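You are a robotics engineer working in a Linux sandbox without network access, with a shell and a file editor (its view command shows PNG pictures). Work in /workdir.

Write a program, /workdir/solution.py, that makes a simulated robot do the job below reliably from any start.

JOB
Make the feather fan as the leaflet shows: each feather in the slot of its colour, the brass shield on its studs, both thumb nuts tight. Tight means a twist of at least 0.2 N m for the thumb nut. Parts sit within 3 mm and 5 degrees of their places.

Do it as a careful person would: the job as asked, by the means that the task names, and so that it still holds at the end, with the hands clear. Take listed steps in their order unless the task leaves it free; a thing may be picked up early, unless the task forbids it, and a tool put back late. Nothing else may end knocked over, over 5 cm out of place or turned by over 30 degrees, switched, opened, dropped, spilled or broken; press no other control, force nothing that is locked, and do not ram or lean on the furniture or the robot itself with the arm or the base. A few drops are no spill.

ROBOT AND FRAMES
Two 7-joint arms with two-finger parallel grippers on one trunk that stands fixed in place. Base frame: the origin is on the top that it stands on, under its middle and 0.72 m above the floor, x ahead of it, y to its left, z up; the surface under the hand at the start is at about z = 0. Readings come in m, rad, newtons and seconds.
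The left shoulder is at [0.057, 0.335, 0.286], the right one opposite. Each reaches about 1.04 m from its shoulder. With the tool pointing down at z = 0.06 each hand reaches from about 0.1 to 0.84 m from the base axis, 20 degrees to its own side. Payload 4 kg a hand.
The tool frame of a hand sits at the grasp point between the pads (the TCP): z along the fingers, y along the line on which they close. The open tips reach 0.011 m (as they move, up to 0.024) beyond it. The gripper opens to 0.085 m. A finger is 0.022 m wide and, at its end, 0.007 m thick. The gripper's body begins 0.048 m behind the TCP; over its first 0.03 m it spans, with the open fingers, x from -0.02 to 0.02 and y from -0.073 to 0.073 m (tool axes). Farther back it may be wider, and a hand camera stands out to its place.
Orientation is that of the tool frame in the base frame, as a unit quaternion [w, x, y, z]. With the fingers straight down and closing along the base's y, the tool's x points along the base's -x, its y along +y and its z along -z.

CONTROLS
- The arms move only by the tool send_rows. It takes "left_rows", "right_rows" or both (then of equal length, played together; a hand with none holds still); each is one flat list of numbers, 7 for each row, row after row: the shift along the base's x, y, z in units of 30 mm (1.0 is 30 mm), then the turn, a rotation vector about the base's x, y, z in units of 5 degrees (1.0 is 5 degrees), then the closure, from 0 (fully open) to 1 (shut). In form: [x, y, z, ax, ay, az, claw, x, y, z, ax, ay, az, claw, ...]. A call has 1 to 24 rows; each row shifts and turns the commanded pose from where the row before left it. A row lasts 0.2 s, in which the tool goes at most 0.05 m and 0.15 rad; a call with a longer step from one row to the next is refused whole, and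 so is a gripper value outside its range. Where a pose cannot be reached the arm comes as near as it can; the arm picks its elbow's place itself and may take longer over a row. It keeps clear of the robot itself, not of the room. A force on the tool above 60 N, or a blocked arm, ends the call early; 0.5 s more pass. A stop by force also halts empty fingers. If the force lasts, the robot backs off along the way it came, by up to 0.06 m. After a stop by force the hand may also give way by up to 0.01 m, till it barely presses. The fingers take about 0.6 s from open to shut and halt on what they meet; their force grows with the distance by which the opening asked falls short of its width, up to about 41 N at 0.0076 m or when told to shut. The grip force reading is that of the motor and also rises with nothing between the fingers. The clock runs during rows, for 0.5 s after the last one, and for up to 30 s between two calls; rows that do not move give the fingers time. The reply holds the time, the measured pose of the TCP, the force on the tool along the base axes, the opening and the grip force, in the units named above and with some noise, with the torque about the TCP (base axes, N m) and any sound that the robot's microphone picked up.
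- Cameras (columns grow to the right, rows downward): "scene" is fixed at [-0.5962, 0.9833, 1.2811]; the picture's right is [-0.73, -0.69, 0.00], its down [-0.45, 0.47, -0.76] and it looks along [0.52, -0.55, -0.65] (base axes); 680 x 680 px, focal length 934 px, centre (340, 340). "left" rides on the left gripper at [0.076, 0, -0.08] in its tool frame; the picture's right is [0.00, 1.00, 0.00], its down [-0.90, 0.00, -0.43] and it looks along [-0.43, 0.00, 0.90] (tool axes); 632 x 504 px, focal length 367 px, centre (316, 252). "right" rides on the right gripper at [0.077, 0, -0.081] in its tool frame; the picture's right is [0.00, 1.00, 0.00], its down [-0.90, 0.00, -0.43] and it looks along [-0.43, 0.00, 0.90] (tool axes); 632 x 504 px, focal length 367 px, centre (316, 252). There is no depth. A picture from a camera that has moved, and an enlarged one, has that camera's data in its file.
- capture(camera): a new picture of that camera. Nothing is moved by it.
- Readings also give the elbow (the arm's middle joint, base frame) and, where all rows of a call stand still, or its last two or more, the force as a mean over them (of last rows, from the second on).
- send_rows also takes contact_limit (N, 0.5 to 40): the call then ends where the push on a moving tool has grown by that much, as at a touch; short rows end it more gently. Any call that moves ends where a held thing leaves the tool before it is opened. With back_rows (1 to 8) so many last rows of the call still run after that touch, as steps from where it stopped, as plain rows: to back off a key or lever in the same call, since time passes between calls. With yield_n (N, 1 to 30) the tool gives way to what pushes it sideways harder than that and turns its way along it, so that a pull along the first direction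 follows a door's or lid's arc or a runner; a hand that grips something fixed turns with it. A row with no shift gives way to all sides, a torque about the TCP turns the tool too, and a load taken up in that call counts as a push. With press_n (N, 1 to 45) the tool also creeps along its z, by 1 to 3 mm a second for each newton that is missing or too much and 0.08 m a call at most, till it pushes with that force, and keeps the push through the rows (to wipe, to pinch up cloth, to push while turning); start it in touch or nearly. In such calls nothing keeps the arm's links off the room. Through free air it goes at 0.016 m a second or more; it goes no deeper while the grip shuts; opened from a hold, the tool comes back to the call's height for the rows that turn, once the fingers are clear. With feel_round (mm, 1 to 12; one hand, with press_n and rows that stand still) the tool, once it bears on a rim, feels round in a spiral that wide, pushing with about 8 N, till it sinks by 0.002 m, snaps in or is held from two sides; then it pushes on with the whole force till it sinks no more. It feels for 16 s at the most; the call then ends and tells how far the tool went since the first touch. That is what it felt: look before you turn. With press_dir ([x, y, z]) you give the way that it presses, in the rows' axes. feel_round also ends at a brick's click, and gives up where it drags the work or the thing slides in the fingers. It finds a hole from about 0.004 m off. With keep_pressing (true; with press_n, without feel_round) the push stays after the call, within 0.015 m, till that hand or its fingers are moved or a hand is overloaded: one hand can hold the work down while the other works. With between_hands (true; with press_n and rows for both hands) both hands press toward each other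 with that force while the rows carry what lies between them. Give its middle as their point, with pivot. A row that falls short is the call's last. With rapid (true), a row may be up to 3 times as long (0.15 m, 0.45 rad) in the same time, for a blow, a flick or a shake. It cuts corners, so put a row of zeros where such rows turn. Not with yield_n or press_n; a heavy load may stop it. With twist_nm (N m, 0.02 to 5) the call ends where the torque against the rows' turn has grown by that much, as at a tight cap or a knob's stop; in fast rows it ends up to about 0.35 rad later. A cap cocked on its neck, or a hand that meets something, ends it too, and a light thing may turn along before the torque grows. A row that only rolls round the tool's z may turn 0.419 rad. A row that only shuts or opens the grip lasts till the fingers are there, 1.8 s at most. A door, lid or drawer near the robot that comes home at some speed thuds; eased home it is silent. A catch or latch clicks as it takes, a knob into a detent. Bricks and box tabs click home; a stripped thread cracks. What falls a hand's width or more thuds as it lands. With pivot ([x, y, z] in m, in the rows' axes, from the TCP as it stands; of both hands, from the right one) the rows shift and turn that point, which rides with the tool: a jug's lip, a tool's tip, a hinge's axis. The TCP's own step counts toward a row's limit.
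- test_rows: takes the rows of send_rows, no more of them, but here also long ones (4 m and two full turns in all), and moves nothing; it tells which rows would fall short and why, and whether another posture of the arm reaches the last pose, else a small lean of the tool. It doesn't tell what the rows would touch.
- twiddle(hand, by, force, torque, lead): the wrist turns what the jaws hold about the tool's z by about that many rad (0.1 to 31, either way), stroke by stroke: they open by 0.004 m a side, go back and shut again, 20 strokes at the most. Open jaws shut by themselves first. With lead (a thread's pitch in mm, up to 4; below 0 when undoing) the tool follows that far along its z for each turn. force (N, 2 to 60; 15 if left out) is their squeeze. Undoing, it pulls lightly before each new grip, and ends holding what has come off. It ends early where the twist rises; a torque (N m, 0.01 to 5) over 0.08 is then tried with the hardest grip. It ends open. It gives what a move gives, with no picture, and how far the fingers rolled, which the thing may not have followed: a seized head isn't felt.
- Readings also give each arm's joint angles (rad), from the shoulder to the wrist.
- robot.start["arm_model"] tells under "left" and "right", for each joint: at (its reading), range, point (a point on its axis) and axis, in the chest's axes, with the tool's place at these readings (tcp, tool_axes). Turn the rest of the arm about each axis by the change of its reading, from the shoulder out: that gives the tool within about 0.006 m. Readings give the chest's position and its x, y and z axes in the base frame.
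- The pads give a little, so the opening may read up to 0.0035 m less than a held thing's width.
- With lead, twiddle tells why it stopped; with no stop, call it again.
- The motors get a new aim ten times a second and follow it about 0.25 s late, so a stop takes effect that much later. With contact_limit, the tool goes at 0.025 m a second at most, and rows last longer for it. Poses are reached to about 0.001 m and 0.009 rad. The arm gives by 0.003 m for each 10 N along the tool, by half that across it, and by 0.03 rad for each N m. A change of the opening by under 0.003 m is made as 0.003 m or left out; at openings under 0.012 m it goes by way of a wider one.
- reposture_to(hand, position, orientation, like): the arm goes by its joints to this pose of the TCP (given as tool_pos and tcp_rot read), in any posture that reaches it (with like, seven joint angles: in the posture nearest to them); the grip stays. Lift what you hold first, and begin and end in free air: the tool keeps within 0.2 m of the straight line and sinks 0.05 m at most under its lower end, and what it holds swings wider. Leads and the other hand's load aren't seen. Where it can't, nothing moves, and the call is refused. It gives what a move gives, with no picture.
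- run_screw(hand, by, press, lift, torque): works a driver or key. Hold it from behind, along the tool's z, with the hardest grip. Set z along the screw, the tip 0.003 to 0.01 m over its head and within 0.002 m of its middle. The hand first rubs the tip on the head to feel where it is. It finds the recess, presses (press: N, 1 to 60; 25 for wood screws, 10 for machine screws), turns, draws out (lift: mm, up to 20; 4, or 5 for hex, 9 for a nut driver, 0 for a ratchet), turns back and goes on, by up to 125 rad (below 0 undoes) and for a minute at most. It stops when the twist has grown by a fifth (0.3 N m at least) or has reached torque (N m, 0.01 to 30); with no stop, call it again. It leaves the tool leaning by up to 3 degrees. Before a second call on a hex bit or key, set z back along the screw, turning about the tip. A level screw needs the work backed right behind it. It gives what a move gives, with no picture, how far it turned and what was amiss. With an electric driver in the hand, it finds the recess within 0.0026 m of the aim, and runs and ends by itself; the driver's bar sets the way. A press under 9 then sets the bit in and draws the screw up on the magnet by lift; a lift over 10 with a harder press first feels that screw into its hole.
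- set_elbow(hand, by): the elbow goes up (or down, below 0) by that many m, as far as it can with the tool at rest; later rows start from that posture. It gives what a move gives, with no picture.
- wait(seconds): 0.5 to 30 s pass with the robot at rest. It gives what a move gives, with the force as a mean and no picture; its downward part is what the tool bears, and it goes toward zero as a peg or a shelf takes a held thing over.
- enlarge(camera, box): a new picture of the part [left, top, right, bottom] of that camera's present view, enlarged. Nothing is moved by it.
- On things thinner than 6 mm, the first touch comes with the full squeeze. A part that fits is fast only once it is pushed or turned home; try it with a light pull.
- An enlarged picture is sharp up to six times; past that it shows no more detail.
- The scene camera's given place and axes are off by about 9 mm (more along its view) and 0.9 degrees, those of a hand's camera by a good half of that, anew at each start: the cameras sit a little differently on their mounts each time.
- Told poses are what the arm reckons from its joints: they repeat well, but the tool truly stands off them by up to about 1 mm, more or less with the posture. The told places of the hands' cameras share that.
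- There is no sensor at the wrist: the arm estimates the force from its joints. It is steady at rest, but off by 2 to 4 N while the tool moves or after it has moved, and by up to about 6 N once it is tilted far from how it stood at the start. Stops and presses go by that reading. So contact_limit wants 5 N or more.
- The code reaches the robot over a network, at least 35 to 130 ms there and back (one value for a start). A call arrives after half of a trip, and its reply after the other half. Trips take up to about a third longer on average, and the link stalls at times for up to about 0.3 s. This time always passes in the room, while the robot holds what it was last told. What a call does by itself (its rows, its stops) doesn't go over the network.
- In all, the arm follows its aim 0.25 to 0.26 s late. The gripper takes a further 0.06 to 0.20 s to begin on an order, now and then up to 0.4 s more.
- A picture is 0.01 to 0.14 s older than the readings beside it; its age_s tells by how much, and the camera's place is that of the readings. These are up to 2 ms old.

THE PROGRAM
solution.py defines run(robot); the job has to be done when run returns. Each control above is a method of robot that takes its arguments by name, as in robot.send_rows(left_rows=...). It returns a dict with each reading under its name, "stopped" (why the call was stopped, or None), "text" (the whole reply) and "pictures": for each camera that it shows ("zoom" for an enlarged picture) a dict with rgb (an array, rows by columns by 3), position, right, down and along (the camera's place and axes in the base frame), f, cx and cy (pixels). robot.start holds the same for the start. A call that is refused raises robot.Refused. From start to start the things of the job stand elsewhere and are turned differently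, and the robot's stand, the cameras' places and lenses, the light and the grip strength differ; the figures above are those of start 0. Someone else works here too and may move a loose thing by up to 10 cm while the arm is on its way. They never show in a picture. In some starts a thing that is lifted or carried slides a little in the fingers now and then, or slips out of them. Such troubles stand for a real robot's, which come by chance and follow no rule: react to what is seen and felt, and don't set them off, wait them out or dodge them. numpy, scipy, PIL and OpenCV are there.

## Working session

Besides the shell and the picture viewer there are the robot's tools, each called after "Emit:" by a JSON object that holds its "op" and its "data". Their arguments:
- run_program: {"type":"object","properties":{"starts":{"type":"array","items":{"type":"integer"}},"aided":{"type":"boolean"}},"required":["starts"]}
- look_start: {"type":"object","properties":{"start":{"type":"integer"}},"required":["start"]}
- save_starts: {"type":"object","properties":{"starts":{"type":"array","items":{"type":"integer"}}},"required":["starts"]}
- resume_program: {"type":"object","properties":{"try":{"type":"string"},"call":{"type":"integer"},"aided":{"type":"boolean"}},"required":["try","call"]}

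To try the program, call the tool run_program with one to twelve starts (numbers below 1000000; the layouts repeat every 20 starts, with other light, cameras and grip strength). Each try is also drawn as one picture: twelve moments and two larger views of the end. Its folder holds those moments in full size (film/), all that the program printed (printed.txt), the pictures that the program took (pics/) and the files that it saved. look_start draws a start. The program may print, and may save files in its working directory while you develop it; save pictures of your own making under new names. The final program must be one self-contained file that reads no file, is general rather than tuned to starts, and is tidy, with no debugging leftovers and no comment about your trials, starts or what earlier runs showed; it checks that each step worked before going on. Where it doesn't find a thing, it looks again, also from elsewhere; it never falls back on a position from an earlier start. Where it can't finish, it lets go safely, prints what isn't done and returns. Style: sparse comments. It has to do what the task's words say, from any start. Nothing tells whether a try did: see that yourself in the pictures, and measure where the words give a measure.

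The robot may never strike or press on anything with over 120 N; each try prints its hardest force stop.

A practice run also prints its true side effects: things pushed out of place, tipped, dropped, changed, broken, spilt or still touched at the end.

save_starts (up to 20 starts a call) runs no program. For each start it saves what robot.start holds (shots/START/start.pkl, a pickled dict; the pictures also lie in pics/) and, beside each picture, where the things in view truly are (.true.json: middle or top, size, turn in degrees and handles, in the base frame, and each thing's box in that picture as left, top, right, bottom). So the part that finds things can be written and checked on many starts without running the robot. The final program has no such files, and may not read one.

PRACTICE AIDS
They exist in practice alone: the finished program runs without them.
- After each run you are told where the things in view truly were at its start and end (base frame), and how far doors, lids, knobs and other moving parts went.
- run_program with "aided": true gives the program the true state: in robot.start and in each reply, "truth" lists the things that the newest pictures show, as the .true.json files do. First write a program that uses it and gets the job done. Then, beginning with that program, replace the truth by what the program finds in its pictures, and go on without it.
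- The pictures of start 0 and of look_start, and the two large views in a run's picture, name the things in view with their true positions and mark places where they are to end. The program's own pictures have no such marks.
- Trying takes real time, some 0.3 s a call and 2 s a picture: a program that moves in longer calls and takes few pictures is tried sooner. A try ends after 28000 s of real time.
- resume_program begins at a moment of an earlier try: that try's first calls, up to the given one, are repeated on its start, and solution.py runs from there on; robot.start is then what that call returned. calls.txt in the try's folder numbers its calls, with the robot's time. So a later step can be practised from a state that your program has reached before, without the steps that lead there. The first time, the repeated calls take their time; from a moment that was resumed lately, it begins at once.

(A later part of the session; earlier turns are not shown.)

```bash
cd /workdir; md5sum solution.py dev/old/solution_040.py; wc -l solution.py; ls; ls dev | head -300 | tr '\n' ' '
```

```text
a4b6cb5d8dd6c1af668b876abf00cce6  solution.py
a4b6cb5d8dd6c1af668b876abf00cce6  dev/old/solution_040.py
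1772 solution.py
dev
pics
runs
shots
solution.py
start0
att.py ba.py base.py base2.py build.sh c1.py c10.py c11.py c12.py c13.py c14.py c15.py c16.py c17.py c18.py c19.py c2.py c20.py c21.py c22.py c23.py c24.py c25.py c26.py c27.py c28.py c29.py c3.py c30.py c31.py c32.py c32b.py c33.py c34.py c35.py c36.py c37.py c38.py c39.py c4.py c40.py c41.py c42.py c43.py c44.py c45.py c46.py c47.py c48.py c49.py c5.py c50.py c51.py c52.py c53.py c54.py c55.py c56.py c57.py c58.py c59.py c6.py c60.py c61.py c62.py c63.py c64.py c65.py c66.py c67.py c68.py c69.py c7.py c70.py c71.py c72.py c73.py c74.py c75.py c76.py c77.py c78.py c79.py c8.py c80.py c81.py c82.py c83.py c84.py c85.py c86.py c87.py c88.py c89.py c9.py c90.py c91.py c92.py c93.py c94.py c95.py c96.py c97.py c98.py cal2.pkl ctl.py d0.py dry.py dry2.py e19.py e20.py e21.py e22.py e24.py e30.py e31.py e39.py ed.py fake.py j0.py j1.py k1.py kin.py lg.py log.py m2.py meas.py mm.py modes.py mont.py mounts.pkl old post.pkl probe_head.py r2.py r3.py r4.py reach.py rect.py s1.py s2.py sh.py sm.sh st.py start.py t1.py t2.py t3.py t4.py t5.py t6.py u0.py v1.py v2.py w1.py x0.py x1.py x2.py x3.py x4.py x5.py # Notes (dev only)
```

```bash
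cd /workdir/dev; wc -l k1.py w1.py v1.py v2.py j0.py j1.py; cat j1.py | sed -n 1,420p
```

```text
  396 k1.py
  108 w1.py
  252 v1.py
  175 v2.py
   90 j0.py
  751 j1.py
 1772 total


# ---- the job

WORKPLACE = np.array([[.1, -.55], [.55, .55]])
OVERVIEWS = [(np.array([.33, y, 0]), .15) for y in (-.27, .27)]
PARKING = {hand: shift(.34, .52 * SIDE[hand], .34) @ pointing(-90 * SIDE[hand], 25) for hand in HANDS}
TRIAL_OFFSETS = .001 * np.array([(0, 0), (1.8, 0), (-1.8, 0), (3.6, 0), (-3.6, 0), (0, 2), (0, -2)])


class Job:
    def __init__(self, robot):
        self.rig = Rig(robot)
        self.cameras = Cameras(self.rig)
        self.rows = [[Socket(on_arch(x, angle), colour, angle) for angle, colour in row.items()] for x, row in ROWS]
        self.slots, self.holes = sum(self.rows, []), []
        self.foot, self.surveyed = np.eye(4), False
        self.loose, self.fitted = {SHIELD.name: [], NUT.name: []}, []
        self.hand = self.bound_for = self.started = self.last_place = None
        self.lanes, self.pushes, self.parked = np.linspace(-.6, .6, 36), [], {}
        for hand in HANDS:
            q, grade, _ = self.rig.postures(hand, [PARKING[hand]], self.fixed())
            elbow = self.rig.arms[hand].forward(q)[1][:, 3, 2]
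            self.parked[hand] = q[np.argmax(3 * grade + 2 * elbow - .1 * np.abs(q[:, [0, 2]]).sum(1))]

    # -- room to move

    def far(self):
        return max(s.pose[0, 3] for s in self.holes + self.slots) + .15 if self.surveyed else WORKPLACE[1, 0]

    def fixed(self):
        """All but the feathers. A ramp stands for whatever lies beyond the parts, a slab for what is not yet seen."""
        far = self.far()
        ramp = [rod((far, y, 0), (far + .17, y, .265), .025, 10) for y in self.lanes]
        if not self.surveyed:
            return np.vstack([MAST, slab((.2, far), WORKPLACE[:, 1], .19, .04)] + ramp)
        pairs = combinations_with_replacement([hole.pose for hole in self.holes], 2)
        parts = [(self.foot, FOOT_SHAPE)] + [((a + b) / 2, RACK_SHAPE) for a, b in pairs if norm(a - b) < .073]
        parts += [(T, part.shape) for part in (SHIELD, NUT) for T in self.loose[part.name]]
        parts += [(self.foot @ T, part.shape) for part, T in self.fitted]
        return np.vstack([MAST] + ramp + [placed(T, shape) for T, shape in parts])

    def standing(self):
        return [s for s in self.holes + self.slots if s.holds]

    def world(self):
        return np.vstack([self.fixed()] + [placed(s.feather_pose(), FEATHERS[s.holds].shape) for s in self.standing()])

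    def grade(self, hand, path, opening, world, floor=BOARD):
        """1 if the hand can follow the path with room to spare, 0 if not at all."""
        bodies = {h: self.rig.body(h, self.parked[h]) for h in HANDS}
        near = np.vstack([world] + [body[:6] for body in bodies.values()])
        room = (hand_gap(path, opening, near, floor).min() + .002) / .004
        if room <= 0:
            return 0
        return min(room, self.rig.postures(hand, path, np.vstack([world, bodies[OTHER[hand]]]))[1].max(initial=0))

    def park(self, hand):
        rig = self.rig
        if norm(rig.pose(hand) - PARKING[hand]) > .05 and not rig.take_up(hand, [self.parked[hand]], self.world()):
            rig.travel(hand, [PARKING[hand]], self.world())

    def go(self, hand, path, opening=None, then=None):
        self.park(OTHER[hand])
        self.hand = hand
        if opening is not None:
            self.rig.open(hand, opening)
        self.rig.travel(hand, path, self.world(), then)

    # -- looking

    def look(self, hand, at, size):
        picture = self.cameras.take(hand, at, size)
        for socket in self.standing():
            picture.hide([COLLAR[socket.holds], VANE[socket.holds]], socket.feather_pose())
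        return picture

    def views(self, hand, places, size, look=None):
        """Pictures from those of the places that can be reached, from farther off where feathers are in the way."""
        for target, heading, tilt, distance in places:
            poses = np.array([viewpoint(target, heading, tilt, distance + more) for more in np.arange(0, .15, .015)])
            clear = np.min([hand_gap(poses, opening, self.world(), BOARD) for opening in (0, .085)], 0) > .02
            try:
                self.go(hand, [poses[np.argmax(clear) if clear.any() else -1]])
            except NoWay:
                continue
            self.rig.open(hand, .085)
            yield (look or self.look)(hand, target, size)

    def look_over(self, centre, reach):
        """Pictures of the table round a point, from above and aslant."""
        places = [(centre + side * reach * Y, 0, -22, .36) for side in (-1, 1)]
        places += [(centre, heading, 0, .38) for heading in (0, -60, 60, -120, 120)]
        return list(islice(self.views(HANDS[int(centre[1] < 0)], places, 1), 3))

    def searches(self):
        """Pictures from ever other places, beginning where the last part was handled."""
        first = [] if self.last_place is None else [(np.r_[np.clip(self.last_place[:2], *WORKPLACE), 0], .08)]
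        for centre, reach in first + OVERVIEWS + [((self.far() - .04) * X, .1)]:
            pictures = self.look_over(centre, reach)
            if pictures:
                yield pictures, np.minimum(around(centre, .2 + reach), (self.far(), np.inf))

    def sight_foot(self, picture, area):
        """Where the foot stands, going by its dots and by the feathers in it."""
        seated = [(inv(self.foot) @ slot.feather_pose(), slot.holds) for slot in self.slots if slot.holds]
        probes = FOOT_PROBES + [(apply(T, COLLAR_AXIS), colour, .05) for T, colour in seated]
        pose, score = best_of(fit[::-1] for fit in find_foot([picture], probes, area))
        if score < .4:
            return None, 0
        for T, colour in seated:
            picture.hide([COLLAR[colour], VANE[colour]], pose @ T)
        return align([picture], DOTS, pose, (1.5, 1.5, 4, 1, 1, 1), pose @ shift(*DOT_CENTRES.mean(0)))

    def move_foot(self, pose):
        for slot in self.slots:
            slot.pose = pose @ inv(self.foot) @ slot.pose
        self.foot = pose

    def follow_foot(self):
        centre = self.foot[:3, 3]
        places = [(centre, *view, .36) for view in ((0, -22), (0, 0), (-45, 0), (45, 0))]
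        for picture in self.views(HANDS[int(centre[1] > 0)], places, .45, self.cameras.take):
            pose, seen = self.sight_foot(picture, around(centre, .2))
            if seen > .35:
                if norm(apply(pose, DOT_CENTRES) - apply(self.foot, DOT_CENTRES), axis=1).max() > .004:
                    change = level(pose, 0) @ inv(self.foot)
                    self.move_foot(level(pose, 0))
                    self.follow_board(change)
                return

    def follow_board(self, change):
        """Sees whether the board, with its racks and loose parts, has moved along with the foot."""
        pictures = [picture for overview in OVERVIEWS for picture in self.look_over(*overview)]
        probes = [(np.vstack([apply(hole.pose, points) for hole in self.holes]), *rest) for points, *rest in RACK_PROBES]
        change = search(pictures, probes, np.array([np.eye(4), change]), (1, 1, 0, 0, 0, .2), 1)[0][1]
        for hole in self.holes:
            hole.pose = change @ hole.pose
        self.loose = {name: [change @ T for T in poses] for name, poses in self.loose.items()}

    def survey(self):
        self.holes, self.loose = [], {SHIELD.name: [], NUT.name: []}
        pictures = [picture for centre, reach in OVERVIEWS for picture in self.look_over(centre, reach)]
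        foot, seen = best_of(self.sight_foot(picture, WORKPLACE) for picture in pictures)
        if seen < .3:
            raise Mishap('the foot is not in sight')
        self.move_foot(level(foot, 0))
        for hand in HANDS:
            top, sightings = apply(self.foot, DOT_CENTRES.mean(0)), []
            places = [(top, *view, .27) for view in ((0, -22), (0, 12), (-50, 0), (50, 0), (-90, 0), (90, 0))]
            for picture in self.views(hand, places, .22):
                pose, seen = self.sight_foot(picture, around(top, .08))
                if seen > .3:
                    sightings.append((picture, picture.project(apply(pose, DOT_CENTRES))))
                if len(sightings) == 4:
                    break
            self.move_foot(self.cameras.calibrate(hand, sightings, self.foot))
        for picture in pictures:
            picture.pose = picture.told @ self.cameras.mount[picture.hand]
        for colour, n in Counter(slot.colour for slot in self.slots).items():
            found = [T for score, T in find_standing(pictures, WORKPLACE, colour)[:n] if score > .65]
            self.holes += [Socket(T, holds=colour) for T in found]
            for picture, T in product(pictures, found):
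                picture.hide([VANE[colour]], T)
        if len(self.holes) < len(self.slots) / 2:
            raise Mishap('the racks are not in sight')
        places = np.array([hole.pose[:3, 3] for hole in self.holes])
        steps = places[np.argsort(norm(places[:, None] - places, axis=2))[:, 1]] - places
        across = np.median(steps * np.sign(steps @ self.foot[:3, 1])[:, None], 0)
        for hole in self.holes:
            hole.pose = hole.pose @ turn(Z, np.degrees(np.arctan2(-across[0], across[1])))
        for part in (SHIELD, NUT):
            self.seek(part, pictures, WORKPLACE)
        self.surveyed = True

    def refit(self, picture, look, spread):
        """Corrects where the hand's load sits between the fingers."""
        load, tool = self.rig.load[picture.hand], self.rig.pose(picture.hand)
        load.pose = inv(tool) @ align([picture], look, tool @ load.pose, spread, tool @ PADS)[0]

    def held(self, hand):
        return self.rig.pose(hand) @ self.rig.load[hand].pose

    # -- feathers

    def missing(self):
        return list((Counter(s.colour for s in self.slots) - Counter(s.holds for s in self.standing())).elements())

    def fill(self, row):
        """A fallen feather that cannot be got at waits until the others have left the racks."""
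        for _ in range(5):
            if not any(self.recover(colour) for colour in set(self.missing())):
                break
        planner, open_row = Planner(self.rig, self.fixed(), self.parked), list(row)
        for colour in self.missing():
            spare = planner.spare(self.holes, open_row, colour)
            open_row = [slot for slot in open_row if slot is not spare]
        for source, target, hand, grasp in planner.plan(self.holes, open_row, self.slots):
            self.transfer(source, target, hand, feather_grasp(*grasp))
        if not all(slot.holds for slot in row):
            raise Mishap(f'a {self.missing()[0]} feather lies out of reach')

    def transfer(self, source, target, hand, grasp):
        colour, (off, over, home, back) = source.holds, feather_path(source.pose, grasp)
        self.go(hand, [off, back, home, over], GRASP_OPENING, feather_path(target.pose, grasp))
        source.holds, self.bound_for = None, target
        if source.colour:
            pose = self.sight_seated(hand, colour, source.feather_pose())
        else:
            pose = self.sight_racked(hand, colour, source.pose)
            source.pose = level(pose, RACK)
        self.draw(hand, colour, pose, grasp)
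        self.deliver(hand, colour, target, grasp)

    def sight_racked(self, hand, colour, pose):
        picture = self.look(hand, apply(pose, .015 * Z), .09)
        pose, seen = align([picture], [COLLAR[colour]], pose, (3, 3, .5, 0, 0, 0))
        if seen < .1 or seen + share([picture], apply(pose, COLLAR_AXIS), colour) / 2 < .24:
            raise Mishap(f'the {colour} feather is not in its rack')
        return pose

    def sight_seated(self, hand, colour, pose):
        picture, look = self.look(hand, apply(pose, .015 * Z), .09), 2 * [COLLAR[colour]] + [VANE[colour]]
        pose, seen = align([picture], look, pose, (.6, .6, 4, 3, 1.5, 0), pose @ shift(z=-.005))
        if seen < .17:
            raise Mishap(f'the {colour} feather does not stand where it was put')
        return pose

    def draw(self, hand, colour, pose, grasp):
        rig, (off, _, home, back) = self.rig, feather_path(pose, grasp)
        rig.open(hand, GRASP_OPENING)
        rig.glide(hand, back, home, step=.01)
        rig.seize(hand, FEATHERS[colour], pose, grasp)
        try:
            rig.pull(hand, pose @ shift(z=.035) @ grasp)
        except Mishap:
            rig.load[hand] = None
            rig.glide(hand, home, step=.003, contact_limit=6)
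            raise
        rig.glide(hand, off, step=.012)

    def deliver(self, hand, colour, socket, grasp):
        rig = self.rig
        self.go(hand, feather_path(socket.pose, grasp))
        for _ in range(3):
            try:
                seat = self.insert(hand, colour, socket)
            except Mishap:
                # A feather that has slid down into the socket, or sticks in it, is left there.
                sunk = rig.opening(hand) < .009 and (inv(socket.pose) @ self.held(hand))[2, 3] < TANG + .008
                if sunk or not rig.move(hand, .05 * socket.pose[:3, 2], contact_limit=10):
                    rig.load[hand] = None
                raise
            rest = Socket(seat, angle=socket.angle).feather_pose()
            self.release(hand, rest, feather_path(seat, grasp)[0])
            pose = self.sight_seated(hand, colour, rest)
            if (inv(seat) @ pose)[2, 3] < (.001 if socket.colour else .002):
                socket.holds = colour
                return
            self.draw(hand, colour, pose, grasp)
        raise Mishap(f'the {colour} feather does not stay down')

    def release(self, hand, rest, off):
        """Opens as far as the neighbours allow. The feather sags to its rest; a pad that it leant on would drag it up."""
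        tool, world = self.rig.pose(hand), self.world()
        sag = np.clip(apply(rest - self.held(hand), .019 * Z) @ tool[:3, 1], -.002, .002)
        way_out = lambda aside: [tool @ shift(y=aside), tool @ shift(y=aside, z=-.028)]

        def room(opening, aside):
            own = opening / 2 - .006 - max(abs(aside - .4 * sag), abs(aside - 1.2 * sag))
            return min(own, hand_gap(way_out(aside), opening, world, BOARD).min() + .002)

        opening, aside = max(product(np.linspace(RELEASE_OPENING, GRASP_OPENING, 4), np.linspace(-.002, .002, 9)),
                             key=lambda way: room(*way))
        self.rig.open(hand, opening)
        self.rig.glide(hand, *way_out(aside), off, step=.008)

    def insert(self, hand, colour, socket):
        rig, load, seat = self.rig, self.rig.load[hand], socket.pose
        height = lambda: (inv(seat) @ self.held(hand))[2, 3]
        gripped, first_miss = self.sight_tang(hand, colour, load.pose), 0
        x, y, _ = seat[:3, :3].T @ rig.pose(hand)[:3, 2]
        ahead = unit(np.array([x, y, 0]))
        for far, aside in TRIAL_OFFSETS:
            offset = far * np.sign(first_miss) * ahead + aside * np.cross(Z, ahead)
            tool = lambda u: seat @ shift(*offset + u * Z) @ inv(load.pose)
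            rig.glide(hand, tool(TANG + .006), step=.012)
            self.sight_tang(hand, colour, gripped)
            if socket.colour and hand_gap(feather_path(seat, inv(load.pose))[1:], .012, self.world(), BOARD).min() < -.0035:
                raise Mishap(f'the {colour} feather has turned too far in the fingers')
            seat = self.sight_socket(hand, colour, socket)
            rig.glide(hand, tool(TANG + .003))
            entered = rig.glide(hand, tool(TANG - .007), step=.0012, contact_limit=10)
            if entered:
                rig.glide(hand, tool(-.003), step=.003, contact_limit=9)
                if height() > .002:
                    self.rock(hand, seat)
                    rig.move(hand, -(height() + .003) * seat[:3, 2], step=.003, contact_limit=15)
                if height() < .003:
                    return seat
            # A tip that touches early lies farther along the camera's line of sight than it seemed.
            first_miss = first_miss or TANG - .001 - height()
            rig.pull(hand, shift(*(TANG + .005 - height()) * seat[:3, 2]) @ rig.pose(hand))
            if entered:
                gripped = self.sight_tang(hand, colour, gripped, (-.001, -.006))
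        raise Mishap(f'the {colour} feather does not go in')

    def rock(self, hand, seat):
        """Frees a jammed tang by leaning to and fro about the slot's mouth under a light push."""
        tool, mouth = self.rig.pose(hand), shift(*seat[:3, 3])
        leans = [mouth @ turn(tool[:3, 1], angle) @ inv(mouth) @ tool for angle in (3.5, -3.5, 2, 0)]
        self.rig.glide(hand, *leans, step=.0007, press_n=9, press_dir=(-seat[:3, 2]).tolist())

    def sight_tang(self, hand, colour, gripped, slides=(.002, .007)):
        """Finds how the feather sits between the fingers; it may have slid and turned since it sat as gripped."""
        tool, look = self.rig.pose(hand), TANG_FACES + 2 * [COLLAR[colour]]
        picture = self.cameras.take(hand, apply(self.held(hand), -.003 * Z), .075, masks=2)
        fit = lambda pose, spread=(1.2, 1, 1.2, 1.5, 2.5, 1.5): align([picture], look, pose, spread, tool @ PADS)
        slips = [fit(tool @ PADS @ turn(Y, lean) @ inv(PADS) @ gripped @ shift(z=-slide), (2, 1, 2, 2, 4, 2))
                 for lean, slide in product((-7, 0, 7, 14), slides) if lean >= 0 or slide < 0]
        (steady, seen), (slipped, better) = fit(tool @ gripped), fit(best_of(slips)[0])
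        self.rig.load[hand].pose = inv(tool) @ (slipped if better > seen + .13 else steady)
        return self.rig.load[hand].pose

    def sight_socket(self, hand, colour, socket):
        picture = self.look(hand, socket.pose[:3, 3], .11)
        picture.hide(FEATHERS[colour].look, self.held(hand))
        if socket.colour:
            fit = lambda foot: align([picture], ARCH_MARKS, foot, (1, 1, .6, 0, 0, 0))
            foot, seen = best_of([fit(self.foot), fit(align([picture], DOTS, self.foot, (3, 3, 1, 0, 0, 0))[0])])
            if seen < .22:
                across_view = np.r_[ring(.003), ring(.006, n=12)] @ picture.pose[:3, :3].T
                foot, seen = best_of([(foot, seen)] + [fit(shift(*way) @ self.foot) for way in across_view])
            seat = foot @ inv(self.foot) @ socket.pose
        else:
            seat, seen = align([picture], HOLE_MARKS, find_hole([picture], socket.pose), (.6, .6, .5, 0, 0, 0))
        if seen < .15:
            raise Mishap('the slot is not where it was')
        return seat

    def recover(self, colour):
        """Finds a feather that is in none of the known places and brings it nearer to its slot, if it can."""
        tried, far = [], self.far()
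        for pictures, area in self.searches():
            fit = lambda T: align(pictures, FEATHERS[colour].look, T, (3, 3, 3, 3, 3, 12), T @ shift(z=.03))
            empty = [s for s in self.holes + self.slots if not s.holds]
            for score, T in find_standing(pictures, area, colour) if len(self.holes) < len(self.slots) else ():
                if score > .6 and all(norm(T[:3, 3] - hole.pose[:3, 3]) > .03 for hole in self.holes):
                    empty.append(Socket(frame(self.holes[0].pose[:3, :3], T[:3, 3])))
            leads = [fit(T) for score, T in find_in_sockets(pictures, empty, colour) if score > .4]
            near = lambda T: T[0, 3] < far - .02
            on_table = lambda T: share(pictures, apply(T, vane_edge(colour, .008)), 'table') > .25
            for hidden, within, likely in (([], area, near), ([], np.c_[(far - .03, far + .15), area[:, 1]], on_table),
                                           (FOOT_BULK, np.minimum(area, (far - .1, np.inf)), near)):
                found = find_feather([picture.hide(hidden, self.foot) for picture in pictures], within, colour)
                fits = [fit(T) for score, T in found if score > .5 and likely(T)]
                leads += sorted(fits, key=lambda fit: -fit[1])[:2]
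            for pose, seen in sorted(leads, key=lambda fit: -fit[1]):
                middle = apply(pose, .05 * Z)
                if seen > .15 and all(norm(middle - other) > .03 for other in tried):
                    tried.append(middle)
                    if (pose := self.examine(colour, pose, empty)) is not None:
                        self.open_lanes(apply(pose, .015 * Z))
                        return self.adopt(colour, pose, empty) or self.redraw(colour, pose) or self.pick_up(colour, pose)
        raise Mishap(f'a {colour} feather is not to be found')

    def open_lanes(self, collar):
        """For a feather that lies beyond the parts: takes the ramp away where the bare table is seen."""
        if collar[0] > self.far() - .05 and (pictures := self.look_over(collar, .08)):
            ground = np.array([np.linspace((self.far(), y, 0), (self.far() + .13, y, 0), 10) for y in self.lanes])
            self.lanes = self.lanes[(share(pictures, ground, 'table') < .45) & (np.abs(self.lanes - collar[1]) > .025)]

    def close_views(self, point, size):
        places = [(point, *view, .32) for view in ((0, -22), (-60, 5), (60, 5), (0, 10), (-120, 0), (120, 0))]
        return list(islice(self.views(HANDS[int(point[1] < 0)], places, size), 3))

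    def examine(self, colour, pose, sockets):
        """The feather's pose from close by, or None if what was seen is no such feather."""
        middle = apply(pose, .05 * Z)
        pictures = self.close_views(middle, .3)
        if len(pictures) < 2:
            return None
        found = find_feather(pictures, around(middle, .1), colour)[:4] + find_in_sockets(pictures, sockets, colour)
        starts = [T @ turn(Z, roll) for T in [pose] + [T for _, T in found] for roll in range(0, 180, 30)]
        pose, seen = pin_down(pictures, feather_probes(colour), FEATHERS[colour].look, starts, (3, 3, 3, 3, 3, 6))
        # Marble and paper can pass for a white feather.
        sure = seen + rate(pictures, feather_probes(colour), [pose])[0] / 4 > (.6 if colour == 'white' else .43)
        return pose @ turn(Z, 180 * (pose[0, 0] < 0)) if sure else None

    def adopt(self, colour, pose, sockets):
        """Takes note of a feather that stands well in a socket where it may be."""
        for socket in sockets:
            off = inv(socket.feather_pose()) @ pose
            if socket.colour in (None, colour) and off.diagonal().min() > .97 and norm(off[:3, 3]) < .006:
                if off[2, 3] < (.0007 if socket.colour else .003):
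                    socket.holds = colour
                    self.holes += [socket] * (socket not in self.holes + self.slots)
                    return True
        return False

    def open_sockets(self, colour):
        sockets = self.holes + [s for s in [self.bound_for] if s and s.colour == colour]
        return [socket for socket in sockets if not socket.holds]

    def redraw(self, colour, pose):
        """Takes a feather that stands askew like one that stands in a socket."""
        if pose[2, 2] < .5:
            return False
        stray = Socket(pose, colour, holds=colour)
        planner, filled = Planner(self.rig, self.fixed(), self.parked), {s: s.holds for s in self.standing() + [stray]}
        ways = [(*planner.best_grasp(stray, target, filled), target) for target in self.open_sockets(colour)]
        _, way, target = min(ways, key=lambda way: way[0] - bool(way[2].colour), default=(0, None, None))
        if way:
            self.slots.append(stray)
            try:
                self.transfer(stray, target, way[0], feather_grasp(*way[1]))
            finally:
                self.slots.pop()
        return bool(way)
```

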